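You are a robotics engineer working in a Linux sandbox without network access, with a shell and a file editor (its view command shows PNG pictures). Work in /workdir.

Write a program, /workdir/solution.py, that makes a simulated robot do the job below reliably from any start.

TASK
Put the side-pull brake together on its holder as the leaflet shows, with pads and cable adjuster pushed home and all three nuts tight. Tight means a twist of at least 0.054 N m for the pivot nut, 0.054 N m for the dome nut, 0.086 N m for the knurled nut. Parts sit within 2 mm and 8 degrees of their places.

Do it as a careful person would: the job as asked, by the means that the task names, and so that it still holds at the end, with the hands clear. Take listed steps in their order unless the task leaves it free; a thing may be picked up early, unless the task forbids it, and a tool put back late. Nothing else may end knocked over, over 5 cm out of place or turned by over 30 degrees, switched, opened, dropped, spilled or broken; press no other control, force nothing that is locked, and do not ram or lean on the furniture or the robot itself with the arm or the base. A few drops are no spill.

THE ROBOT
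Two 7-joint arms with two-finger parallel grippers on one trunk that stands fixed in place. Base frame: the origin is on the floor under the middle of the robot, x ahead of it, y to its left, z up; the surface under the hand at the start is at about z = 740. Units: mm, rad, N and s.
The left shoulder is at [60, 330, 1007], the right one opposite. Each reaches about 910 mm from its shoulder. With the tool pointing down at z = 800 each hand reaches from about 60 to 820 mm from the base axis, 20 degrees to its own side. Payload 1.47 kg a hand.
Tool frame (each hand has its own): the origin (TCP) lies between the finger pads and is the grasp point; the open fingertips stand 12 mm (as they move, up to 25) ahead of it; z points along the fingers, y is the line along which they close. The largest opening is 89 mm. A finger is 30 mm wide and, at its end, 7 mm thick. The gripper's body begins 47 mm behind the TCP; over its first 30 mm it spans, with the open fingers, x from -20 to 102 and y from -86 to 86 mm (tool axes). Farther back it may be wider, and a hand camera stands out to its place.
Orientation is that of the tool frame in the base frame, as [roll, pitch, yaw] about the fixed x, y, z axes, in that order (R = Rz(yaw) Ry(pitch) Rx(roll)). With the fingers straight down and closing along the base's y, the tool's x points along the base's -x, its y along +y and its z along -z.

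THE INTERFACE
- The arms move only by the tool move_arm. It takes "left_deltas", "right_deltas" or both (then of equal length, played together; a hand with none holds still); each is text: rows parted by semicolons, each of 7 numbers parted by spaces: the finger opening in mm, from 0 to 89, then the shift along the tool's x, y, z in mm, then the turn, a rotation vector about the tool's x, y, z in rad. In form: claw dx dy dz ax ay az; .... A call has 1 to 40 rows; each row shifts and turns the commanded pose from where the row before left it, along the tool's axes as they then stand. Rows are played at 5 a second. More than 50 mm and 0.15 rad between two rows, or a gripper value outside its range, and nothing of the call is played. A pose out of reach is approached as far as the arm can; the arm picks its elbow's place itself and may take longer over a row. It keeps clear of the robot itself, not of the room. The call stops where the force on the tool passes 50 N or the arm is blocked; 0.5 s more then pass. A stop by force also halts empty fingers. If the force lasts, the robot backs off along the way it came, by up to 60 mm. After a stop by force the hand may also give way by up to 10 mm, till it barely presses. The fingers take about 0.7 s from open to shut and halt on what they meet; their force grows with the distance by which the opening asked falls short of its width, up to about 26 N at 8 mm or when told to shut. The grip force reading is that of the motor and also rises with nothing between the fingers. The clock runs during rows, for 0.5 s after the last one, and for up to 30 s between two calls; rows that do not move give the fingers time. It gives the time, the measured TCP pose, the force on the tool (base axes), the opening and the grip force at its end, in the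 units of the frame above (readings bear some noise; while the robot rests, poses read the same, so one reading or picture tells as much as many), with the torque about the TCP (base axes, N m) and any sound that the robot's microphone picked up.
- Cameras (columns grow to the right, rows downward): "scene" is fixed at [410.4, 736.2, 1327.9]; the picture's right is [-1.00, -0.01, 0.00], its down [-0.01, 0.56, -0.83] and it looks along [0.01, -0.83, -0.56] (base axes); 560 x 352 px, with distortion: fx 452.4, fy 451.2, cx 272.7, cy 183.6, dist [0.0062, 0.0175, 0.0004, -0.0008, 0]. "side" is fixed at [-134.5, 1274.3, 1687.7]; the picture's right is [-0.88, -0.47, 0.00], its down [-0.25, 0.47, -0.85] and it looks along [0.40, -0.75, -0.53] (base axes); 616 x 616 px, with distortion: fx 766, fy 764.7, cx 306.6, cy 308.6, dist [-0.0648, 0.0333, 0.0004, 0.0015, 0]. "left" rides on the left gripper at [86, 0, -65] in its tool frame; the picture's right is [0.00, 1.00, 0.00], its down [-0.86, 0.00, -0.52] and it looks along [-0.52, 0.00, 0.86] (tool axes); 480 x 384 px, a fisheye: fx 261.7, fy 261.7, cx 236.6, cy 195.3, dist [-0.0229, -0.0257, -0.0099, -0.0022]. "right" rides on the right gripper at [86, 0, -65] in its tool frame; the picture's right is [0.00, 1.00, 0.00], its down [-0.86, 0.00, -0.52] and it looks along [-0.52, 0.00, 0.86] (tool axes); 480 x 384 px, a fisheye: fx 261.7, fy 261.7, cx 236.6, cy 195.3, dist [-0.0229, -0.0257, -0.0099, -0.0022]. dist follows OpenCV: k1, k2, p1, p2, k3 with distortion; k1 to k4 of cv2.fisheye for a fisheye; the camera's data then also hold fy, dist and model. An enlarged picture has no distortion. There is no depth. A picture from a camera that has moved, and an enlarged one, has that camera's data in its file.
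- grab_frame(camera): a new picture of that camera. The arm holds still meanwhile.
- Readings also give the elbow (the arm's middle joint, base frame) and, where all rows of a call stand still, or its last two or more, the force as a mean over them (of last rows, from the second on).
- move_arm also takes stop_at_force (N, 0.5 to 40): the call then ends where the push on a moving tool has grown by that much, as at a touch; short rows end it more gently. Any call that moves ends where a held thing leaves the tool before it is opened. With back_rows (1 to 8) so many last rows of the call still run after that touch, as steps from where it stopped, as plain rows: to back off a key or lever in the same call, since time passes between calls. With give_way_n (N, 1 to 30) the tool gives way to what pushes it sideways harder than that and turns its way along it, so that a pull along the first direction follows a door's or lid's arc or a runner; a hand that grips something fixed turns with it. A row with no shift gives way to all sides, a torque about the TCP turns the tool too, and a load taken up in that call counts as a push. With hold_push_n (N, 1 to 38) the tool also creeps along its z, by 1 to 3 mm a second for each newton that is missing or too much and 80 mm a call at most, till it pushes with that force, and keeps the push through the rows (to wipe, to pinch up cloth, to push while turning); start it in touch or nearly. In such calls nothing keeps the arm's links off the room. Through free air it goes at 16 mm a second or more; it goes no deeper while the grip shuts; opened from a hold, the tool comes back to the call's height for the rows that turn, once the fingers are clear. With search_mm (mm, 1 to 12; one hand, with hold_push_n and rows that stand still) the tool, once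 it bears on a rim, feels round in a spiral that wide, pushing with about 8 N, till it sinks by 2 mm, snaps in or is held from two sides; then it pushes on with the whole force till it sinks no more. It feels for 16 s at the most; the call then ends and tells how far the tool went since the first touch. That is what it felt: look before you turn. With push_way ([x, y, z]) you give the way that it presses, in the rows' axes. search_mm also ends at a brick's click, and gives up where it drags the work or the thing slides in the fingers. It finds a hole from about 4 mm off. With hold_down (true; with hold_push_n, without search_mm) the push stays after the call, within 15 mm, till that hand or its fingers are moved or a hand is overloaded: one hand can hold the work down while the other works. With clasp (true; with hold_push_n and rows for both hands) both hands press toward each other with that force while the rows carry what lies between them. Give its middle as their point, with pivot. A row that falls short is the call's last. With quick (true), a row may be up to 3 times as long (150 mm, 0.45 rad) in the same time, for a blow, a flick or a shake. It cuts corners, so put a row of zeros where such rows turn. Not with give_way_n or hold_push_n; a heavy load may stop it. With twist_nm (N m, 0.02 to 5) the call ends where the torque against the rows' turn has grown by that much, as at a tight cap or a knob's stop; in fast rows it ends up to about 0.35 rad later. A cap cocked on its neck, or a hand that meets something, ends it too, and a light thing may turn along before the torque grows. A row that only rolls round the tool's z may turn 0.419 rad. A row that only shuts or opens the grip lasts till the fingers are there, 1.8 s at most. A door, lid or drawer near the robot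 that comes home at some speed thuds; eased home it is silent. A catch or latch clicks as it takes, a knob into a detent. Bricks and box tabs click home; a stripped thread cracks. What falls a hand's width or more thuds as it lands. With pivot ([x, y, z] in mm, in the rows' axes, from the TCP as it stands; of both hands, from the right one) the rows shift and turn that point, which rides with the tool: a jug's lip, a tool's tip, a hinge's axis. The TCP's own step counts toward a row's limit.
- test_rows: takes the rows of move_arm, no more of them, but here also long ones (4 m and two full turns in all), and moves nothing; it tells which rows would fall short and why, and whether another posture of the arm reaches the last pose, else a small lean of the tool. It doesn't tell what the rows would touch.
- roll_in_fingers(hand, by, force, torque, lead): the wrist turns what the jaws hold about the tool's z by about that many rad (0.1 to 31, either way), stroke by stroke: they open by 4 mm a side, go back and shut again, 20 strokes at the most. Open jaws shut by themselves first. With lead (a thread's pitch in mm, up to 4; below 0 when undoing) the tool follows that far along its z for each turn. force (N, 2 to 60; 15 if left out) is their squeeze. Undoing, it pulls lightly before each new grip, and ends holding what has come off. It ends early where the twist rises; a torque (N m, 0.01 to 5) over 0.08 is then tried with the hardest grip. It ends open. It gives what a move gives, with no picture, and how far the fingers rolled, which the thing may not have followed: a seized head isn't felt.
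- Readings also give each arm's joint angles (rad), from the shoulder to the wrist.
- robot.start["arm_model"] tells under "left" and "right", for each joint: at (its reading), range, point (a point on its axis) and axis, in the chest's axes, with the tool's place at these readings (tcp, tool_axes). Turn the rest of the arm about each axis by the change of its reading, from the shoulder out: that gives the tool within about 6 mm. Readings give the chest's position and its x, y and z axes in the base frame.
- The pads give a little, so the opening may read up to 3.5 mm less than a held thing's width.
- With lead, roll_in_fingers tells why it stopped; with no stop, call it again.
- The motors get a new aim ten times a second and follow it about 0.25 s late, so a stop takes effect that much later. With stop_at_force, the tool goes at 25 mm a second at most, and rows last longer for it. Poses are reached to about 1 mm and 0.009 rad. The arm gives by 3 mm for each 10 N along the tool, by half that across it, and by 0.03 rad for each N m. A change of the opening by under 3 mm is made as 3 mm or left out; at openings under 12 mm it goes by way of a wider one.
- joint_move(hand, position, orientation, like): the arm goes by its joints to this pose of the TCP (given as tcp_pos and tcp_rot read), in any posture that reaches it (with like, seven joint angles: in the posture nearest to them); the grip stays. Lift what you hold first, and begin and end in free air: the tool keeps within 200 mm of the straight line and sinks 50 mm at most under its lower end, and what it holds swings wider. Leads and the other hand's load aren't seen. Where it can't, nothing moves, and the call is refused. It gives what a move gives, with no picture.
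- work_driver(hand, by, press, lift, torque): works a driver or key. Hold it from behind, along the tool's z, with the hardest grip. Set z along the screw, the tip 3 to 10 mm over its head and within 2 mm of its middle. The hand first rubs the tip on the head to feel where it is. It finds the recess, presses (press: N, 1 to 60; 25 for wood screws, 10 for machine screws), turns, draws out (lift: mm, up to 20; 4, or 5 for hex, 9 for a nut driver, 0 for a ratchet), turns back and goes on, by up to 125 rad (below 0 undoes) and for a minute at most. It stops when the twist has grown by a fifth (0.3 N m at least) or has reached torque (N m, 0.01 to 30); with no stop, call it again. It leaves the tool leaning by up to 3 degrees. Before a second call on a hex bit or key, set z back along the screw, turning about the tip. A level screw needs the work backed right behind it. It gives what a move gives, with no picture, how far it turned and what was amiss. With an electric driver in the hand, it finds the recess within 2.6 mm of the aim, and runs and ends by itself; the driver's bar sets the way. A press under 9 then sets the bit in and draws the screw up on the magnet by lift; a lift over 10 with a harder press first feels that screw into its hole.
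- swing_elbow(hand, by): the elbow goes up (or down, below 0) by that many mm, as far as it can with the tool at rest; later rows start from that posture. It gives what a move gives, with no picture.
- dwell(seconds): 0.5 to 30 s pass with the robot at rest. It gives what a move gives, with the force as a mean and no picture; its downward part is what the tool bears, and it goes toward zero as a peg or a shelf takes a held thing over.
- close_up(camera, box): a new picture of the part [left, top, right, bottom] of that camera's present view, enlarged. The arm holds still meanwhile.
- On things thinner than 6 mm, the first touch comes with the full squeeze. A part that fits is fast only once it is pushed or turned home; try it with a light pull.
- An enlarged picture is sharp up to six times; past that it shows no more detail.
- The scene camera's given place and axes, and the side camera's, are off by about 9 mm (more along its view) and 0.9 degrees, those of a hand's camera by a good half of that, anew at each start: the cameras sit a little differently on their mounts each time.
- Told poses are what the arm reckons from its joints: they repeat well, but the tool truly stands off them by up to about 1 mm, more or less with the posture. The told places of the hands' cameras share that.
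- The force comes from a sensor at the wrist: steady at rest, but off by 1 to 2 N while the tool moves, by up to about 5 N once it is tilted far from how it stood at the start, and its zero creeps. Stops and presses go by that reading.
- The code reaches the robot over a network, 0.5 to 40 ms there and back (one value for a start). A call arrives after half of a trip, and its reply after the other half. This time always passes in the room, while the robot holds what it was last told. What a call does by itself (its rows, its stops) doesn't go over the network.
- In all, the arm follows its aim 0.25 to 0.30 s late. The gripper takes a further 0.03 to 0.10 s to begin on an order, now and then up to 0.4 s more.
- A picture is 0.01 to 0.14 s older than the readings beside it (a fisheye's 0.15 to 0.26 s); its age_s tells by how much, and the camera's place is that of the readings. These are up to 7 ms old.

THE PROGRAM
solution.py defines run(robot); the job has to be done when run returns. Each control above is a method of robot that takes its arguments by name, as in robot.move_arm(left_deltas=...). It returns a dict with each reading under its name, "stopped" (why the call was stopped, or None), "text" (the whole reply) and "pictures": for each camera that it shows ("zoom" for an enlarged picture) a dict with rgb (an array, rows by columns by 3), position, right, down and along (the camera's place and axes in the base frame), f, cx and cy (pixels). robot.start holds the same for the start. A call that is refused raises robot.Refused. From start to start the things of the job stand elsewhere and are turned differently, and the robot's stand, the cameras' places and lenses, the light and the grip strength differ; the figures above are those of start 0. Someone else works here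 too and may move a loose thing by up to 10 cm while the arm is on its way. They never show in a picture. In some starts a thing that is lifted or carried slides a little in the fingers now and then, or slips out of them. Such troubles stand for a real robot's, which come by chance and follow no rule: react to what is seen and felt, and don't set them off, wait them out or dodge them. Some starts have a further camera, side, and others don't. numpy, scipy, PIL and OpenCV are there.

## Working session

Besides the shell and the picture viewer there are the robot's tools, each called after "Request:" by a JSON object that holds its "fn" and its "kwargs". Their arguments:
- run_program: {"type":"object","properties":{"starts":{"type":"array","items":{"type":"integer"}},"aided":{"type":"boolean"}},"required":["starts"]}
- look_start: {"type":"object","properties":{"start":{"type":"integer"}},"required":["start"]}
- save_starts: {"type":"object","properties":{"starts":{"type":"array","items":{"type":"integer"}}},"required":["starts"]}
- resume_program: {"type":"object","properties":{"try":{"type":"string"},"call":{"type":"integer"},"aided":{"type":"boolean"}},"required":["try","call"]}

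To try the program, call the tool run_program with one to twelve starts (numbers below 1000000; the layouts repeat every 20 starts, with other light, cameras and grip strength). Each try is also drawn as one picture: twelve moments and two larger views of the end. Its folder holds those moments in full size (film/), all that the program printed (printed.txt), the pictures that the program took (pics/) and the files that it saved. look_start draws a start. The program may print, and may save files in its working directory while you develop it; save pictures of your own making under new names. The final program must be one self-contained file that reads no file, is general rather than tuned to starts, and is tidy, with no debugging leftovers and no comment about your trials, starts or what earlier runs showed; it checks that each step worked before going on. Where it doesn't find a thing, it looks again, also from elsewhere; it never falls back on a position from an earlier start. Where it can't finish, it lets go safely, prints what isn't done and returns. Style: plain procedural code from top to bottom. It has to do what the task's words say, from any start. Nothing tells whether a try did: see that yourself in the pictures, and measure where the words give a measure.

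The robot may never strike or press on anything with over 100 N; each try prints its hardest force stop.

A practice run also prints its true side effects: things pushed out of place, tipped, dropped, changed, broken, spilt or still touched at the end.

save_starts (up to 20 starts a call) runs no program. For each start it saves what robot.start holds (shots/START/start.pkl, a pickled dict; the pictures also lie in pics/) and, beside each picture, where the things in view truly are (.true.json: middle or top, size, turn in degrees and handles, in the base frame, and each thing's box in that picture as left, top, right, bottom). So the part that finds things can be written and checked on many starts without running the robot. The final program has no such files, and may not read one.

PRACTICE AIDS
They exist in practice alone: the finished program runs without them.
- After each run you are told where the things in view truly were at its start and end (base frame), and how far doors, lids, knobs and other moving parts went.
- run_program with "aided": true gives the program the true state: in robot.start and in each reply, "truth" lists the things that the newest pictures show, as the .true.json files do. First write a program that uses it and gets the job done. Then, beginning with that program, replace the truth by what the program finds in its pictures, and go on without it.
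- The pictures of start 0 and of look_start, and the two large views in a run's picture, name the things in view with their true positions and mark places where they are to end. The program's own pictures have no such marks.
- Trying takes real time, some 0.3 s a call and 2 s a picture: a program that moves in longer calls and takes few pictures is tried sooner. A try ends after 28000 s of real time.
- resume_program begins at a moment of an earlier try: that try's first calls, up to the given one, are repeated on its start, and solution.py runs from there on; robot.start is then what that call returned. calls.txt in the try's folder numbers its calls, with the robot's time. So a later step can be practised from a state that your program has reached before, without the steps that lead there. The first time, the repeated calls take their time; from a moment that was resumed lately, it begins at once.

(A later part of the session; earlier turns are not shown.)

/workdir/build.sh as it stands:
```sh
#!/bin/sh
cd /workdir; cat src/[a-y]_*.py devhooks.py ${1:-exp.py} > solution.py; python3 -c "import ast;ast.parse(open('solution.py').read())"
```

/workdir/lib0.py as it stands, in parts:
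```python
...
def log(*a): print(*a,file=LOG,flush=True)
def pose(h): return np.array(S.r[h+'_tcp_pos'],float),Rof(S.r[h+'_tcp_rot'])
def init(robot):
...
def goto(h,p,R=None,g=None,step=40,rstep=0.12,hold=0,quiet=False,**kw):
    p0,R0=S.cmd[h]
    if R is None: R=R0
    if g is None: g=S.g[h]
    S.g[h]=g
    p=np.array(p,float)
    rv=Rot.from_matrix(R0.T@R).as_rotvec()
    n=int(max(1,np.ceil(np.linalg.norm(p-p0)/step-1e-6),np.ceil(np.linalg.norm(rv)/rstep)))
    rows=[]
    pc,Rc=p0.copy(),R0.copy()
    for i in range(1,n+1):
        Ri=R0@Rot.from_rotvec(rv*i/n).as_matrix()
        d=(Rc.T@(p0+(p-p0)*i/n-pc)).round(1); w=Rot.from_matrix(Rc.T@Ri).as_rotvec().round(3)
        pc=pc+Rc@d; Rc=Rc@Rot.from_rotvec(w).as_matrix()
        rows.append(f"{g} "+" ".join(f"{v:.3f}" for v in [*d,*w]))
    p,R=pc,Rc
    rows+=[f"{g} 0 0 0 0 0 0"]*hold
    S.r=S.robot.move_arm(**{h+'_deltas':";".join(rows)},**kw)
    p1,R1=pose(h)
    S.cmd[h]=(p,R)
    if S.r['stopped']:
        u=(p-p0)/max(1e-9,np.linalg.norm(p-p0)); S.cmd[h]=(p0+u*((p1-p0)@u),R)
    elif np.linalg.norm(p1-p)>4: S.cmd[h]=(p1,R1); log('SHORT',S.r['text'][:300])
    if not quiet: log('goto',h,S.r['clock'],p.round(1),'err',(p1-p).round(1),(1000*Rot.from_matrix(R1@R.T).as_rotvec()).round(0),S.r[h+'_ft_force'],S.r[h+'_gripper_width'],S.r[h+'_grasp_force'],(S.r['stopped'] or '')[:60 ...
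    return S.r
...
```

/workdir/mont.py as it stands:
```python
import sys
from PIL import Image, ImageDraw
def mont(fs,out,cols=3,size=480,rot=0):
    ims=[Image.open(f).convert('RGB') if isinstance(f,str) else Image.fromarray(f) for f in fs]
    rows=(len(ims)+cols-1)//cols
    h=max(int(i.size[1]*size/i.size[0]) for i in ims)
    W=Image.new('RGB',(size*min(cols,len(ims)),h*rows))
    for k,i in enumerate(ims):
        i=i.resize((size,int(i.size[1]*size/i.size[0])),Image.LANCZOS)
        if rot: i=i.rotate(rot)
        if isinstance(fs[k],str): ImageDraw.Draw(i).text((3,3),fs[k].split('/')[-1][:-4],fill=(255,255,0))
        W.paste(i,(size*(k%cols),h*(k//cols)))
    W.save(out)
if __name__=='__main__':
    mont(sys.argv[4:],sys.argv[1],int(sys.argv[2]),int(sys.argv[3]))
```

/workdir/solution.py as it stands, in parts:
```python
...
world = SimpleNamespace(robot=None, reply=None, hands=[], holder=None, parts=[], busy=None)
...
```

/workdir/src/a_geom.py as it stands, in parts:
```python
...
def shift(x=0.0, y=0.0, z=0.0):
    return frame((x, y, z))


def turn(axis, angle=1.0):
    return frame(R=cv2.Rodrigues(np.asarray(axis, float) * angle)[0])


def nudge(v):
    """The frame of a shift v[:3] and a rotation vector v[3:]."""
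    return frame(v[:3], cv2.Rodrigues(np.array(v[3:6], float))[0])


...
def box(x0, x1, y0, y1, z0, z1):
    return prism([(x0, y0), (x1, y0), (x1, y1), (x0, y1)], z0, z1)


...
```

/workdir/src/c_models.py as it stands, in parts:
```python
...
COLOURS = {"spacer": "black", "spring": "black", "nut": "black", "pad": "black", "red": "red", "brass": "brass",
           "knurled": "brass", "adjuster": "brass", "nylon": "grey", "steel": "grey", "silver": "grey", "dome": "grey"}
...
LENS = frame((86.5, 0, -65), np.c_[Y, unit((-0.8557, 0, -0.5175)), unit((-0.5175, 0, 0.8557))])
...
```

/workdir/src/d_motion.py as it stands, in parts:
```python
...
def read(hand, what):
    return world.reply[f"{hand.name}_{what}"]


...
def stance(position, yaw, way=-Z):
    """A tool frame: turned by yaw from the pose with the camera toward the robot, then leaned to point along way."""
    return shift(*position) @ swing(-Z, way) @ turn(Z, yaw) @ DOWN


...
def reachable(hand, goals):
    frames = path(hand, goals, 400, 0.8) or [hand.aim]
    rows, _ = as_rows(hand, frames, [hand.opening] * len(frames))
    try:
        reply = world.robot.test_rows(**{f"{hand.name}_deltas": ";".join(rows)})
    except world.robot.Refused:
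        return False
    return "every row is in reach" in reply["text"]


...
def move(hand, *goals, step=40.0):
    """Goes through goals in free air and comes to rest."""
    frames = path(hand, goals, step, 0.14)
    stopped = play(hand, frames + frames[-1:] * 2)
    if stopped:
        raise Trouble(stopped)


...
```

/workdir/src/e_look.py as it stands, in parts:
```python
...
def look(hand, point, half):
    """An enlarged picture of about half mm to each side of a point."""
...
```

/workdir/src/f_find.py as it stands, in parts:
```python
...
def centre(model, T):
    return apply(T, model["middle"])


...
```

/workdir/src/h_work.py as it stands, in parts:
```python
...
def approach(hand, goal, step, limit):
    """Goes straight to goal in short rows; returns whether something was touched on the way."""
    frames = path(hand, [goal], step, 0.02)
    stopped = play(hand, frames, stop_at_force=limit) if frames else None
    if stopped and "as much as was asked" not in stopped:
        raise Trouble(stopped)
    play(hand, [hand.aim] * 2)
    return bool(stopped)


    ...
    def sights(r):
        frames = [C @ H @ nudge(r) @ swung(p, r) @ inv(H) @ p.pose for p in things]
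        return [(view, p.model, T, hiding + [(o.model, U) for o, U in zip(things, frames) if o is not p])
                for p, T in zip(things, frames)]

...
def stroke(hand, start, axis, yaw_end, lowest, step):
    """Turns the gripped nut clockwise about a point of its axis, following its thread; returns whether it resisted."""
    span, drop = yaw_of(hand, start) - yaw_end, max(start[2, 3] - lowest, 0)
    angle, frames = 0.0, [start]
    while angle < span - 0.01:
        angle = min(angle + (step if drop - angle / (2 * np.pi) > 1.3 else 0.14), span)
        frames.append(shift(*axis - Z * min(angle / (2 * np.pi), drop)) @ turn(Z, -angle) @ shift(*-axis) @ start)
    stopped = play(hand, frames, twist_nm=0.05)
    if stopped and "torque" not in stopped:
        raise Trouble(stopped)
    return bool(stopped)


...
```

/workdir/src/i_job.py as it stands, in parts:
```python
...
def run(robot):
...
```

```bash
cd /workdir && cat > mock.py <<'E'
"""Crude offline mock: exercises control flow only (vision is stubbed)."""
import sys,random
exec(open('dev.py').read())
seed=int(sys.argv[1]); PF=float(sys.argv[2]); random.seed(seed)
def snd(): return ''
def experiment(*a): pass
if len(sys.argv)>3: import os as _os; exec(open(sys.argv[3]).read())
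def note(*w): print('%.0f'%world.reply['clock'],*w)
SITE=shift(535,30,749)
class Robot:
    class Refused(Exception): pass
    def __init__(s):
        s.T={'left':stance((377,267,1100),0),'right':stance((446,-121,995),0)}; s.w={'left':88.,'right':88.}; s.clock=0; s.turned=0; s.m=0; s.f=np.zeros(3)
        s.start=s.reply()
    def reply(s,stopped=None):
        r=dict(clock=s.clock,stopped=stopped,text='every row is in reach',pictures={h:dict(f=261.7,cx=236,cy=195,dist=[0,0,0,0],rgb=np.zeros((384,480,3),np.uint8)) for h in s.T})
        for h,T in s.T.items():
            r[h+'_tcp_pos']=T[:3,3].round(1); r[h+'_tcp_rot']=Rotation.from_matrix(T[:3,:3]).as_euler('xyz'); r[h+'_ft_force']=s.f*1; r[h+'_moment']=[0,0,s.m]; r[h+'_gripper_width']=s.w[h]; r[h+'_grasp_force']=0
        return r
    def test_rows(s,**k):
        t=list(k.values())[0].split(';'); assert len(t)<=40
        return dict(text='every row is in reach' if random.random()>PF*2 else 'no')
    def move_arm(s,**k):
        h='left' if 'left_deltas' in k else 'right'; rows=[np.array(r.split(),float) for r in k[h+'_deltas'].split(';')]; assert len(rows)<=40
        for r in rows:
            assert 0<=r[0]<=89 and np.linalg.norm(r[1:4])<=50,r
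            assert np.linalg.norm(r[4:])<=0.15 or (np.abs(r[4:6]).max()<0.02 and abs(r[6])<=0.419),r
            s.T[h]=s.T[h]@nudge(r[1:]); s.clock+=0.2
            if r[0]>0: s.w[h]=r[0]; s.m=0
            elif s.w[h]>GAP[0]+1: s.w[h]=GAP[0] if random.random()>PF else 0
            if s.m: s.m+=0.02
            if 'twist_nm' in k:
                s.turned+=abs(r[6])
                if s.turned>25: s.turned=0; s.m=0.06; return s.reply('the torque grew')
        s.clock+=0.5
        if 'stop_at_force' in k and random.random()<PF: return s.reply('as much as was asked')
        if random.random()<PF/10: return s.reply('force')
        return s.reply()
    def close_up(s,camera,box):
        C=s.T[camera]@LENS; assert box[0]>=0 and box[2]<=480 and box[1]>=0 and box[3]<=384,box
        return dict(pictures=dict(zoom=dict(rgb=np.full((120,120,3),100,np.uint8),f=150.,cx=60,cy=60,position=C[:3,3],right=C[:3,0],down=C[:3,1],along=C[:3,2])))
GAP=[10]
_choose=choose
def choose(p,pl):
    plan=_choose(p,pl)
    if plan: GAP[0]=plan.gap
    return plan
_picture=picture
def picture(h,w):
    v=_picture(h,w); v['n']=0; return v
def fit(sights,start,spread,*a,**k):
    sights(np.array(start,float)); return np.array(start,float),(0.8 if random.random()>PF else 0.1)
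def spot_holder(v,top): return np.array([521.,36.]),0.
def find_site(hand): move(hand,stance((400,0,1020),0)); return SITE,look(hand,SITE[:3,3],100)
def colour_match(*a): return 0.8
def likeness(h,v,c): return np.ones(v['rgb'].shape[:2],np.float32)
WHERE={'spacer':shift(108,145,0)@turn(Y,np.pi/2),'red':shift(0,-140,14),'silver':shift(-100,-200,22),'knurled':shift(-105,-20,0),'pad':shift(-210,165,-3.5)@turn(X,np.pi/2)}
def truth_of(part):
    if part.last is not None and -130<part.last[0]<100 and abs(part.last[1])<240: return shift(*part.last[:2],{'red':14,'silver':22}.get(part.kind,0))
    return WHERE.get(part.kind,part.home)
def blobs(hand,view,colour,radius): return [(0.8,centre(p.model,truth_of(p))) for p in world.parts if p.pose is None and COLOURS[p.kind]==colour]
def recognise(hand,part,views,guess,upset=False):
    T=truth_of(part); return ((0.8 if np.linalg.norm((centre(part.model,T)-guess)[:2])<20 and random.random()>PF else 0.1),T)
_fl=find_leaflet
def find_leaflet(v): _fl(v); world.leaflet=shift(160,0,-9)
R=Robot(); run(R); print('clock',R.clock)
E
timeout 550 python3 mock.py 0 0 exp.py 2>&1 | grep -v "press\|pull\|slide\|stroke\|fine" | cut -c1-170 | tail -120
```

```text
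1018 closed 13 13 0 [0. 0. 0.]
1030 put down False [ 0.1 -0.1 -1.5] [0. 0. 0.]
1049 examined left [-135.   36.    5.] [('pad', 0.1)] 0
1053 blobs black [(0.8, array([-210.,  144.])), (0.8, array([-210.,  144.]))]
1061 examined left [-210.  144.   -3.] [('pad', 0.8)] 0
1061   found red arm's pad [325. 174. 714.] 90
1061 no plan fitting_plans 0 0
1061 PLAN turning_plans red arm's pad left 21.5 21 [ 0.  24.1 31.5] yaws 1.57 2.62 leans [30. 60.] z 0.0 unreachable 0
1065 hover red arm's pad 0.8 [0. 0. 0.] 0
1072 reached False [-0.01  0.02 -0.05] [0. 0. 0.]
1072 closed 13 13 0 [0. 0. 0.]
1085 put down False [ 0.  -0.  -1.6] [0. 0. 0.]
1101 examined left [-135.   36.    5.] [('pad', 0.1)] 0
1106 blobs black [(0.8, array([-210.,  144.])), (0.8, array([-210.,  144.]))]
1114 examined left [-210.  144.   -3.] [('pad', 0.8)] 0
1114   found red arm's pad [325. 174. 714.] 90
1114 no plan fitting_plans 0 0
1117 PLAN turning_plans red arm's pad right 23.4 21 [ -0.  -24.1  31.5] yaws -1.57 -2.62 leans [30. 60.] z 0.0 unreachable 0
1122 hover red arm's pad 0.8 [0. 0. 0.] 0
1128 reached False [-0.08  0.01 -0.03] [0. 0. 0.]
1129 closed 13 13 0 [0. 0. 0.]
1141 put down False [-0.   0.1 -1.5] [0. 0. 0.]
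1159 examined left [-135.   36.    5.] [('pad', 0.1)] 0
1163 blobs black [(0.8, array([-210.,  144.])), (0.8, array([-210.,  144.]))]
1168 examined left [-210.  144.   -3.] [('pad', 0.8)] 0
1168   found red arm's pad [325. 174. 714.] 90
1168 no plan fitting_plans 0 0
1168 PLAN turning_plans red arm's pad left 24.5 21 [ 0.  24.1 31.5] yaws 1.57 2.62 leans [30. 60.] z 0.0 unreachable 0
1171 hover red arm's pad 0.8 [0. 0. 0.] 0
1177 reached False [ 0.   -0.01 -0.03] [0. 0. 0.]
1178 closed 13 13 0 [0. 0. 0.]
1191 put down False [-0.  -0.  -1.5] [0. 0. 0.]
1194 TROUBLE the red arm's pad cannot be gripped as it lies
1201 holder [0. 0. 0.] 0.8 at [0. 0.] 0.0 arms [(np.float64(0.7), array([0., 0.])), (np.float64(-0.7), array([0., 0.]))]
1208 examined left [-135.   36.    5.] [('pad', 0.1)] 0
1212 blobs black [(0.8, array([-210.,  144.])), (0.8, array([-210.,  144.]))]
1219 examined left [-210.  144.   -3.] [('pad', 0.8)] 0
1219   found red arm's pad [325. 174. 714.] 90
1219 no plan fitting_plans 0 0
1222 PLAN turning_plans red arm's pad right 26.4 21 [ -0.  -24.1  31.5] yaws -1.57 -2.62 leans [30. 60.] z 0.0 unreachable 0
1227 hover red arm's pad 0.8 [0. 0. 0.] 0
1233 reached False [-0.06 -0.01  0.03] [0. 0. 0.]
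1234 closed 13 13 0 [0. 0. 0.]
1246 put down False [ 0.   0.1 -1.5] [0. 0. 0.]
1265 examined left [-135.   36.    5.] [('pad', 0.1)] 0
1269 blobs black [(0.8, array([-210.,  144.])), (0.8, array([-210.,  144.]))]
1277 examined left [-210.  144.   -3.] [('pad', 0.8)] 0
1277   found red arm's pad [325. 174. 714.] 90
1277 no plan fitting_plans 0 0
1277 PLAN turning_plans red arm's pad left 27.5 21 [ 0.  24.1 31.5] yaws 1.57 2.62 leans [30. 60.] z 0.0 unreachable 0
1281 hover red arm's pad 0.8 [0. 0. 0.] 0
1287 reached False [ 0.08 -0.05  0.06] [0. 0. 0.]
1288 closed 13 13 0 [0. 0. 0.]
1301 put down False [-0.   0.  -1.5] [0. 0. 0.]
1317 examined left [-135.   36.    5.] [('pad', 0.1)] 0
1322 blobs black [(0.8, array([-210.,  144.])), (0.8, array([-210.,  144.]))]
1329 examined left [-210.  144.   -3.] [('pad', 0.8)] 0
1329   found red arm's pad [325. 174. 714.] 90
1329 no plan fitting_plans 0 0
1332 PLAN turning_plans red arm's pad right 29.4 21 [ -0.  -24.1  31.5] yaws -1.57 -2.62 leans [30. 60.] z 0.0 unreachable 0
1337 hover red arm's pad 0.8 [0. 0. 0.] 0
1344 reached False [-0.04  0.06  0.02] [0. 0. 0.]
1345 closed 13 13 0 [0. 0. 0.]
1357 put down False [-0.   0.  -1.5] [0. 0. 0.]
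1376 examined left [-135.   36.    5.] [('pad', 0.1)] 0
1381 blobs black [(0.8, array([-210.,  144.])), (0.8, array([-210.,  144.]))]
1388 examined left [-210.  144.   -3.] [('pad', 0.8)] 0
1388   found red arm's pad [325. 174. 714.] 90
1388 no plan fitting_plans 0 0
1388 PLAN turning_plans red arm's pad left 30.5 21 [ 0.  24.1 31.5] yaws 1.57 2.62 leans [30. 60.] z 0.0 unreachable 0
1392 hover red arm's pad 0.8 [0. 0. 0.] 0
1399 reached False [-0.01 -0.01 -0.05] [0. 0. 0.]
1400 closed 13 13 0 [0. 0. 0.]
1412 put down False [-0.  -0.  -1.6] [0. 0. 0.]
1416 TROUBLE the red arm's pad cannot be gripped as it lies
1423 holder [0. 0. 0.] 0.8 at [0. 0.] 0.0 arms [(np.float64(0.7), array([0., 0.])), (np.float64(-0.7), array([0., 0.]))]
1432 examined left [-135.   36.    5.] [('pad', 0.1)] 0
1437 blobs black [(0.8, array([-210.,  144.])), (0.8, array([-210.,  144.]))]
1444 examined left [-210.  144.   -3.] [('pad', 0.8)] 0
1444   found red arm's pad [325. 174. 714.] 90
1444 no plan fitting_plans 0 0
1447 PLAN turning_plans red arm's pad right 32.4 21 [ -0.  -24.1  31.5] yaws -1.57 -2.62 leans [30. 60.] z 0.0 unreachable 0
1452 hover red arm's pad 0.8 [0. 0. 0.] 0
1458 reached False [ 0.04 -0.03  0.  ] [0. 0. 0.]
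1459 closed 13 13 0 [0. 0. 0.]
1472 put down False [-0.  -0.  -1.4] [0. 0. 0.]
1490 examined left [-135.   36.    5.] [('pad', 0.1)] 0
1495 blobs black [(0.8, array([-210.,  144.])), (0.8, array([-210.,  144.]))]
1503 examined left [-210.  144.   -3.] [('pad', 0.8)] 0
1503   found red arm's pad [325. 174. 714.] 90
1503 no plan fitting_plans 0 0
1503 PLAN turning_plans red arm's pad left 33.5 21 [ 0.  24.1 31.5] yaws 1.57 2.62 leans [30. 60.] z 0.0 unreachable 0
1507 hover red arm's pad 0.8 [0. 0. 0.] 0
1513 reached False [-0.02  0.    0.06] [0. 0. 0.]
1514 closed 13 13 0 [0. 0. 0.]
1526 put down False [-0.  -0.  -1.5] [0. 0. 0.]
1543 examined left [-135.   36.    5.] [('pad', 0.1)] 0
1547 blobs black [(0.8, array([-210.,  144.])), (0.8, array([-210.,  144.]))]
1555 examined left [-210.  144.   -3.] [('pad', 0.8)] 0
1555   found red arm's pad [325. 174. 714.] 90
1555 no plan fitting_plans 0 0
1558 PLAN turning_plans red arm's pad right 35.4 21 [ -0.  -24.1  31.5] yaws -1.57 -2.62 leans [30. 60.] z 0.0 unreachable 0
1563 hover red arm's pad 0.8 [0. 0. 0.] 0
1569 reached False [ 0.01 -0.03 -0.06] [0. 0. 0.]
1570 closed 13 13 0 [0. 0. 0.]
1583 put down False [-0.1  0.  -1.5] [0. 0. 0.]
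1601 examined left [-135.   36.    5.] [('pad', 0.1)] 0
1606 blobs black [(0.8, array([-210.,  144.])), (0.8, array([-210.,  144.]))]
1614 examined left [-210.  144.   -3.] [('pad', 0.8)] 0
1614   found red arm's pad [325. 174. 714.] 90
1614 no plan fitting_plans 0 0
1614 PLAN turning_plans red arm's pad left 36.5 21 [ 0.  24.1 31.5] yaws 1.57 2.62 leans [30. 60.] z 0.0 unreachable 0
1618 hover red arm's pad 0.8 [0. 0. 0.] 0
1624 reached False [-0.08 -0.04 -0.04] [0. 0. 0.]
1625 closed 13 13 0 [0. 0. 0.]
1638 put down False [ 0.  -0.1 -1.5] [0. 0. 0.]
1641 TROUBLE the red arm's pad cannot be gripped as it lies
1648 holder [0. 0. 0.] 0.8 at [0. 0.] 0.0 arms [(np.float64(0.7), array([0., 0.])), (np.float64(-0.7), array([0., 0.]))]
Not finished: the red arm's pad cannot be gripped as it lies. Not fitted: red arm's pad, silver arm's pad, cable adjuster, cable washer, knurled nut
clock 1651.6000000001832
```

```bash
cd /workdir && sed -i 's/-130<part.last\[0\]<100/-180<part.last[0]<100/' mock.py && (timeout 550 python3 mock.py 0 0 exp.py > m0.txt 2>&1 & timeout 550 python3 mock.py 1 0.04 exp.py > m1.txt 2>&1; wait; grep -v "press\|pull\|slide\|stroke\|fine\|holder" m0.txt | cut -c1-150 | tail -60;  grep "TROUBLE\|DONE\|Error\|File\|Not fin\|clock" m1.txt | cut -c1-150)
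```

```text
634 top [-0.  0. -2.]
661 FAST red arm's pad False 13
682 seat red arm's pad 0.89 [0. 0. 0.] [0. 0. 0.] 0
682 DONE red arm's pad
700 blobs black [(0.8, array([-210.,  144.])), (0.8, array([-210.,  144.])), (0.8, array([-210.,  144.])), (0.8, array([-210.,  144.]))]
709 examined left [-210.  144.   -3.] [('pad', 0.8)] 0
709   found silver arm's pad [325. 174. 714.] 90
709 no plan fitting_plans 0 0
709 PLAN turning_plans silver arm's pad left 6.5 21 [ 0.  24.1 31.5] yaws 1.57 2.62 leans [30. 60.] z 0.0 unreachable 0
712 hover silver arm's pad 0.8 [0. 0. 0.] 0
718 reached False [ 0.01  0.   -0.05] [0. 0. 0.]
719 closed 13 13 0 [0. 0. 0.]
732 put down False [ 0.1 -0.  -1.5] [0. 0. 0.]
747 examined left [-135.   36.    5.] [('pad', 0.8)] 0
747   found silver arm's pad [400.  66. 738.] 0
747 PLAN fitting_plans silver arm's pad left 1.5 21 [ 0.   0.  58.6] yaws 1.57 3.13 leans [0. 0.] z 20.0 unreachable 0
750 hover silver arm's pad 0.8 [0. 0. 0.] 0
756 reached False [ 0.   -0.01  0.05] [0. 0. 0.]
757 closed 13 13 0 [0. 0. 0.]
764 held silver arm's pad [0. 0. 0.] [0. 0. 0.] 0.8 0
765 above [-0.01 -0.06 -3.49]
768 entry [-0.01 -0.06  3.01] [0. 0. 0.]
782 top [-0. -0. -2.]
810 FAST silver arm's pad False 13
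830 seat silver arm's pad 0.89 [0. 0. 0.] [0. 0. 0.] 0
830 DONE silver arm's pad
830 PLAN fitting_plans cable adjuster left 6.3 21 [17.2  0.  22.1] yaws 3.14 3.13 leans [0. 0.] z 44.8 unreachable 0
834 hover cable adjuster 0.8 [0. 0. 0.] 0
840 reached False [-0.03 -0.01 -0.02] [0. 0. 0.]
841 closed 13 13 0 [0. 0. 0.]
847 held cable adjuster [0. 0. 0.] [0. 0. 0.] 0.8 0
848 above [ 3.51  0.04 -0.02]
851 entry [-2.99  0.02 -0.02] [0. 0. 0.]
876 seat cable adjuster 0.89 [0. 0. 0.] [0. 0. 0.] 0
886 FAST cable adjuster False 13
906 seat cable adjuster 0.89 [0. 0. 0.] [0. 0. 0.] 0
906 DONE cable adjuster
906 PLAN fitting_plans cable washer left 1.0 23 [ 0.   0.  22.3] yaws 3.14 1.32 leans [0. 0.] z 42.5 unreachable 0
909 hover cable washer 0.8 [0. 0. 0.] 0
915 reached False [-0.03 -0.05  0.05] [0. 0. 0.]
916 closed 14.8 14.8 0 [0. 0. 0.]
923 held cable washer [0. 0. 0.] [0. 0. 0.] 0.8 0
925 above [-0.01  0.06 -3.57]
928 entry [-0.01  0.06  3.03] [0. 0. 0.]
936 seat cable washer 0.89 [0. 0. 0.] [0. 0. 0.] 0
936 DONE cable washer
936 PLAN fitting_plans knurled nut left 0.5 24 [ 0.   0.  26.8] yaws 0.26 2.63 leans [0. 0.] z 42.0 unreachable 0
940 hover knurled nut 0.8 [0. 0. 0.] 0
946 reached False [ 0.02 -0.01  0.02] [0. 0. 0.]
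947 closed 16 16 0 [0. 0. 0.]
955 held knurled nut [0. 0. 0.] [0. 0. 0.] 0.8 0
956 above [-0.04 -0.01 -3.52]
959 entry [-0.04 -0.01  2.98] [0. 0. 0.]
962 range 0.1 4.6
970 ENGAGED knurled nut False
1059 TIGHT knurled nut 0.18 turns 4.01 -0.2
1063 seat knurled nut 0.89 [0. 0. 0.] [0. 0. 0.] 0
1063 DONE knurled nut
1065 brake [0.63 0.63]
clock 1068.9000000000722
12 TROUBLE the camera could not be calibrated
196 DONE pivot spacer
226 DONE return spring
259 DONE first brass washer
295 DONE red arm
332 DONE nylon washer
348 TROUBLE the silver arm is not in the fingers
405 DONE silver arm
442 DONE second brass washer
485 TROUBLE the pivot nut is not in the fingers
496 TROUBLE force
575 DONE pivot nut
670 DONE dome nut
680 TROUBLE the fingers could not get round the red arm's pad
731 TROUBLE the red arm's pad is not where it was
832 DONE red arm's pad
976 DONE silver arm's pad
1052 DONE cable adjuster
1088 DONE cable washer
1144 TROUBLE the knurled nut is not in the fingers
1190 TROUBLE the knurled nut is not in the fingers
1265 DONE knurled nut
clock 1270.9000000001083
```

```bash
cd /workdir && ./build.sh
```

```text
(no output)
```

Request:
{"fn": "run_program", "kwargs": {"starts": [27,31,32,33,25,30]}}

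```text
start 27: the program ran to its end; ended at 1362 s after 928 calls; force stops 0; side effects: none; picture: runs/027_start27/film.png
truly, at the start (base frame, mm): pivot spacer middle [693.0, 125.0, 749.0], turned 92.0 degrees; return spring middle [635.0, 120.0, 760.0], turned -90.0 degrees; brass washer middle [570.0, 195.0, 758.0], turned -90.0 degrees; red brake arm middle [611.0, -267.0, 754.0], turned 0.0 degrees; nylon washer middle [570.0, 150.0, 758.0], turned -90.0 degrees; silver brake arm middle [420.0, -193.0, 751.0], turned 116.0 degrees; brass washer middle [570.0, 105.0, 758.0], turned -90.0 degrees; brake pad middle [375.0, 145.0, 745.0], turned -110.0 degrees; brake pad middle [468.0, 51.0, 770.0], turned 144.0 degrees; cable adjuster middle [442.0, 195.0, 755.0], turned -90.0 degrees; cable washer middle [510.0, 105.0, 758.0], turned -90.0 degrees; pivot nut middle [510.0, 195.0, 759.0], turned -90.0 degrees; dome nut middle [510.0, 150.0, 762.0], turned -90.0 degrees; knurled nut middle [471.0, -47.0, 753.0], turned 17.0 degrees; brake board middle [545.0, -20.0, 758.0], turned -90.0 degrees; brake holder middle [571.0, -14.0, 779.0], turned -90.0 degrees
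truly, at the end (base frame, mm): pivot spacer middle [586.0, -20.0, 771.0], turned -36.0 degrees; return spring middle [576.0, -20.0, 778.0], turned -89.0 degrees; brass washer middle [586.0, -20.0, 798.0], turned -149.0 degrees; red brake arm middle [561.0, -7.0, 784.0], turned -91.0 degrees; nylon washer middle [586.0, -20.0, 790.0], turned -14.0 degrees; silver brake arm middle [574.0, 7.0, 784.0], turned -90.0 degrees; brass washer middle [586.0, -20.0, 782.0], turned -149.0 degrees; brake pad middle [534.0, -36.0, 790.0], turned -91.0 degrees; brake pad middle [535.0, -3.0, 790.0], turned 91.0 degrees; cable adjuster middle [621.0, 36.0, 793.0], turned -91.0 degrees; cable washer middle [583.0, 36.0, 790.0], turned -112.0 degrees; pivot nut middle [586.0, -20.0, 802.0], turned -90.0 degrees; dome nut middle [586.0, -20.0, 810.0], turned 30.0 degrees; knurled nut middle [583.0, 36.0, 795.0], turned 148.0 degrees

start 31: the program ran to its end; ended at 440 s after 316 calls; force stops 0; side effects: none; picture: runs/027_start31/film.png
truly, at the start (base frame, mm): pivot spacer middle [518.0, 236.0, 749.0], turned 2.0 degrees; return spring middle [535.0, 120.0, 760.0], turned -90.0 degrees; brass washer middle [470.0, 195.0, 758.0], turned -90.0 degrees; red brake arm middle [542.0, -170.0, 760.0], turned -58.0 degrees; nylon washer middle [470.0, 150.0, 758.0], turned -90.0 degrees; silver brake arm middle [366.0, -259.0, 751.0], turned -7.0 degrees; brass washer middle [470.0, 105.0, 758.0], turned -90.0 degrees; brake pad middle [283.0, 160.0, 745.0], turned -73.0 degrees; brake pad middle [361.0, 117.0, 770.0], turned 68.0 degrees; cable adjuster middle [342.0, 195.0, 755.0], turned -90.0 degrees; cable washer middle [410.0, 105.0, 758.0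], turned -90.0 degrees; pivot nut middle [410.0, 195.0, 759.0], turned -90.0 degrees; dome nut middle [410.0, 150.0, 762.0], turned -90.0 degrees; knurled nut middle [369.0, -35.0, 753.0], turned 162.0 degrees; brake holder middle [471.0, -14.0, 779.0], turned -90.0 degrees; brake board middle [445.0, -20.0, 758.0], turned -90.0 degrees
truly, at the end (base frame, mm): pivot spacer middle [485.0, -20.0, 771.0], turned -116.0 degrees; return spring middle [475.0, -20.0, 778.0], turned -90.0 degrees; brass washer middle [470.0, 195.0, 758.0], turned -90.0 degrees; red brake arm middle [537.0, -174.0, 759.0], turned -58.0 degrees; nylon washer middle [470.0, 150.0, 758.0], turned -90.0 degrees; silver brake arm middle [366.0, -259.0, 751.0], turned -7.0 degrees; brass washer middle [485.0, -20.0, 782.0], turned -15.0 degrees; brake pad middle [283.0, 160.0, 745.0], turned -73.0 degrees; brake pad middle [361.0, 117.0, 770.0], turned 68.0 degrees; cable adjuster middle [343.0, 195.0, 756.0], turned -90.0 degrees; cable washer middle [410.0, 105.0, 758.0], turned -90.0 degrees; pivot nut middle [410.0, 195.0, 759.0], turned -90.0 degrees; dome nut middle [410.0, 150.0, 762.0], turned -90.0 degrees; knurled nut middle [369.0, -35.0, 753.0], turned 162.0 degrees
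Not finished: the red arm is not in the fingers. Not fitted: red arm, nylon washer, silver arm, second brass washer, pivot nut, dome nut, red arm's pad, silver arm's pad, cable adjuster, cable washer, knurled nut

start 32: the program ran to its end; ended at 1590 s after 1051 calls; force stops 0; side effects: none; picture: runs/027_start32/film.png
truly, at the start (base frame, mm): pivot spacer middle [643.0, 3.0, 749.0], turned -90.0 degrees; return spring middle [585.0, 120.0, 760.0], turned -90.0 degrees; brass washer middle [520.0, 195.0, 758.0], turned -90.0 degrees; red brake arm middle [574.0, -192.0, 766.0], turned -90.0 degrees; nylon washer middle [520.0, 150.0, 758.0], turned -90.0 degrees; silver brake arm middle [402.0, -258.0, 750.0], turned 45.0 degrees; brass washer middle [520.0, 105.0, 758.0], turned -90.0 degrees; brake pad middle [399.0, 242.0, 761.0], turned -147.0 degrees; brake pad middle [603.0, -17.0, 770.0], turned 86.0 degrees; cable adjuster middle [392.0, 195.0, 755.0], turned -90.0 degrees; cable washer middle [460.0, 105.0, 758.0], turned -90.0 degrees; pivot nut middle [460.0, 195.0, 759.0], turned -90.0 degrees; dome nut middle [460.0, 150.0, 762.0], turned -90.0 degrees; knurled nut middle [426.0, -53.0, 753.0], turned 94.0 degrees; brake holder middle [521.0, -14.0, 779.0], turned -90.0 degrees; brake board middle [495.0, -20.0, 758.0], turned -90.0 degrees
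truly, at the end (base frame, mm): pivot spacer middle [535.0, -21.0, 771.0], turned 49.0 degrees; return spring middle [524.0, -21.0, 778.0], turned -90.0 degrees; brass washer middle [535.0, -21.0, 798.0], turned 180.0 degrees; red brake arm middle [509.0, -8.0, 784.0], turned -92.0 degrees; nylon washer middle [534.0, -21.0, 790.0], turned 178.0 degrees; silver brake arm middle [523.0, 6.0, 784.0], turned -90.0 degrees; brass washer middle [535.0, -21.0, 782.0], turned -14.0 degrees; brake pad middle [483.0, -4.0, 790.0], turned 89.0 degrees; brake pad middle [482.0, -37.0, 790.0], turned -90.0 degrees; cable adjuster middle [572.0, 35.0, 793.0], turned -115.0 degrees; cable washer middle [532.0, 35.0, 790.0], turned -26.0 degrees; pivot nut middle [534.0, -21.0, 802.0], turned 30.0 degrees; dome nut middle [534.0, -21.0, 810.0], turned -91.0 degrees; knurled nut middle [532.0, 35.0, 795.0], turned 89.0 degrees

start 33: the program ran to its end; ended at 395 s after 281 calls; force stops 0; side effects: none; picture: runs/027_start33/film.png
truly, at the start (base frame, mm): pivot spacer middle [673.0, 272.0, 744.0], turned -110.0 degrees; return spring middle [535.0, 170.0, 760.0], turned -90.0 degrees; brass washer middle [470.0, 245.0, 758.0], turned -90.0 degrees; red brake arm middle [529.0, -208.0, 759.0], turned 30.0 degrees; nylon washer middle [470.0, 200.0, 758.0], turned -90.0 degrees; silver brake arm middle [449.0, -99.0, 756.0], turned -92.0 degrees; brass washer middle [470.0, 155.0, 758.0], turned -90.0 degrees; brake pad middle [280.0, 208.0, 761.0], turned -143.0 degrees; brake pad middle [434.0, 126.0, 770.0], turned 124.0 degrees; cable adjuster middle [342.0, 245.0, 755.0], turned -90.0 degrees; cable washer middle [410.0, 155.0, 758.0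], turned -90.0 degrees; pivot nut middle [410.0, 245.0, 759.0], turned -90.0 degrees; dome nut middle [410.0, 200.0, 762.0], turned -90.0 degrees; knurled nut middle [560.0, 65.0, 753.0], turned -108.0 degrees; brake holder middle [471.0, 36.0, 779.0], turned -90.0 degrees; brake board middle [445.0, 30.0, 758.0], turned -90.0 degrees
truly, at the end (base frame, mm): pivot spacer middle [485.0, 30.0, 771.0], turned 42.0 degrees; return spring middle [475.0, 30.0, 778.0], turned -90.0 degrees; brass washer middle [470.0, 245.0, 758.0], turned -90.0 degrees; red brake arm middle [514.0, -175.0, 770.0], turned 9.0 degrees; nylon washer middle [470.0, 200.0, 758.0], turned -90.0 degrees; silver brake arm middle [449.0, -99.0, 756.0], turned -92.0 degrees; brass washer middle [485.0, 30.0, 782.0], turned -180.0 degrees; brake pad middle [280.0, 208.0, 761.0], turned -143.0 degrees; brake pad middle [434.0, 126.0, 770.0], turned 124.0 degrees; cable adjuster middle [342.0, 245.0, 756.0], turned -90.0 degrees; cable washer middle [410.0, 155.0, 758.0], turned -90.0 degrees; pivot nut middle [410.0, 245.0, 759.0], turned -90.0 degrees; dome nut middle [410.0, 200.0, 762.0], turned -90.0 degrees; knurled nut middle [560.0, 65.0, 753.0], turned -108.0 degrees
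Not finished: the red arm cannot be gripped as it lies. Not fitted: red arm, nylon washer, silver arm, second brass washer, pivot nut, dome nut, red arm's pad, silver arm's pad, cable adjuster, cable washer, knurled nut

start 25: the program ran to its end; ended at 1291 s after 898 calls; force stops 0; side effects: none; picture: runs/027_start25/film.png
truly, at the start (base frame, mm): pivot spacer middle [571.0, 230.0, 749.0], turned 5.0 degrees; return spring middle [585.0, 120.0, 760.0], turned -90.0 degrees; brass washer middle [520.0, 195.0, 758.0], turned -90.0 degrees; red brake arm middle [605.0, -271.0, 756.0], turned 91.0 degrees; nylon washer middle [520.0, 150.0, 758.0], turned -90.0 degrees; silver brake arm middle [438.0, -247.0, 752.0], turned -158.0 degrees; brass washer middle [520.0, 105.0, 758.0], turned -90.0 degrees; brake pad middle [475.0, 244.0, 761.0], turned 12.0 degrees; brake pad middle [428.0, -96.0, 770.0], turned -176.0 degrees; cable adjuster middle [392.0, 195.0, 755.0], turned -90.0 degrees; cable washer middle [460.0, 105.0, 758.0], turned -90.0 degrees; pivot nut middle [460.0, 195.0, 759.0], turned -90.0 degrees; dome nut middle [460.0, 150.0, 762.0], turned -90.0 degrees; knurled nut middle [420.0, -40.0, 753.0], turned -125.0 degrees; brake holder middle [521.0, -14.0, 779.0], turned -90.0 degrees; brake board middle [495.0, -20.0, 758.0], turned -90.0 degrees
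truly, at the end (base frame, mm): pivot spacer middle [536.0, -18.0, 771.0], turned -53.0 degrees; return spring middle [526.0, -18.0, 778.0], turned -91.0 degrees; brass washer middle [536.0, -18.0, 798.0], turned -14.0 degrees; red brake arm middle [511.0, -5.0, 784.0], turned -91.0 degrees; nylon washer middle [536.0, -18.0, 790.0], turned -14.0 degrees; silver brake arm middle [524.0, 9.0, 784.0], turned -90.0 degrees; brass washer middle [536.0, -18.0, 782.0], turned -15.0 degrees; brake pad middle [483.0, -34.0, 790.0], turned -90.0 degrees; brake pad middle [485.0, -1.0, 790.0], turned 90.0 degrees; cable adjuster middle [571.0, 38.0, 793.0], turned -90.0 degrees; cable washer middle [533.0, 38.0, 790.0], turned -112.0 degrees; pivot nut middle [536.0, -18.0, 802.0], turned 31.0 degrees; dome nut middle [536.0, -18.0, 810.0], turned 30.0 degrees; knurled nut middle [533.0, 38.0, 795.0], turned -105.0 degrees

start 30: the program ran to its end; ended at 1510 s after 1239 calls; force stops 0; side effects: none; picture: runs/027_start30/film.png
truly, at the start (base frame, mm): pivot spacer middle [550.0, 269.0, 744.0], turned 166.0 degrees; return spring middle [485.0, 170.0, 760.0], turned -90.0 degrees; brass washer middle [420.0, 245.0, 758.0], turned -90.0 degrees; red brake arm middle [481.0, -145.0, 759.0], turned -172.0 degrees; nylon washer middle [420.0, 200.0, 758.0], turned -90.0 degrees; silver brake arm middle [280.0, -192.0, 751.0], turned -58.0 degrees; brass washer middle [420.0, 155.0, 758.0], turned -90.0 degrees; brake pad middle [446.0, -52.0, 770.0], turned 81.0 degrees; brake pad middle [503.0, -12.0, 770.0], turned 176.0 degrees; cable adjuster middle [292.0, 245.0, 755.0], turned -90.0 degrees; cable washer middle [360.0, 155.0,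 758.0], turned -90.0 degrees; pivot nut middle [360.0, 245.0, 759.0], turned -90.0 degrees; dome nut middle [360.0, 200.0, 762.0], turned -90.0 degrees; knurled nut middle [521.0, 62.0, 753.0], turned 4.0 degrees; brake holder middle [421.0, 36.0, 779.0], turned -90.0 degrees; brake board middle [395.0, 30.0, 758.0], turned -90.0 degrees
truly, at the end (base frame, mm): pivot spacer middle [550.0, 269.0, 744.0], turned 166.0 degrees; return spring middle [485.0, 170.0, 760.0], turned -90.0 degrees; brass washer middle [420.0, 245.0, 758.0], turned -90.0 degrees; red brake arm middle [481.0, -145.0, 759.0], turned -172.0 degrees; nylon washer middle [420.0, 200.0, 758.0], turned -90.0 degrees; silver brake arm middle [280.0, -192.0, 751.0], turned -58.0 degrees; brass washer middle [420.0, 155.0, 758.0], turned -90.0 degrees; brake pad middle [446.0, -52.0, 770.0], turned 81.0 degrees; brake pad middle [503.0, -12.0, 770.0], turned 176.0 degrees; cable adjuster middle [292.0, 245.0, 755.0], turned -90.0 degrees; cable washer middle [360.0, 155.0, 758.0], turned -90.0 degrees; pivot nut middle [360.0, 245.0, 759.0], turned -90.0 degrees; dome nut middle [360.0, 200.0, 762.0], turned -90.0 degrees; knurled nut middle [521.0, 62.0, 753.0], turned 4.0 degrees
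Not finished: the pivot spacer was not found. Not fitted: pivot spacer, return spring, first brass washer, red arm, nylon washer, silver arm, second brass washer, pivot nut, dome nut, red arm's pad, silver arm's pad, cable adjuster, cable washer, knurled nut
```

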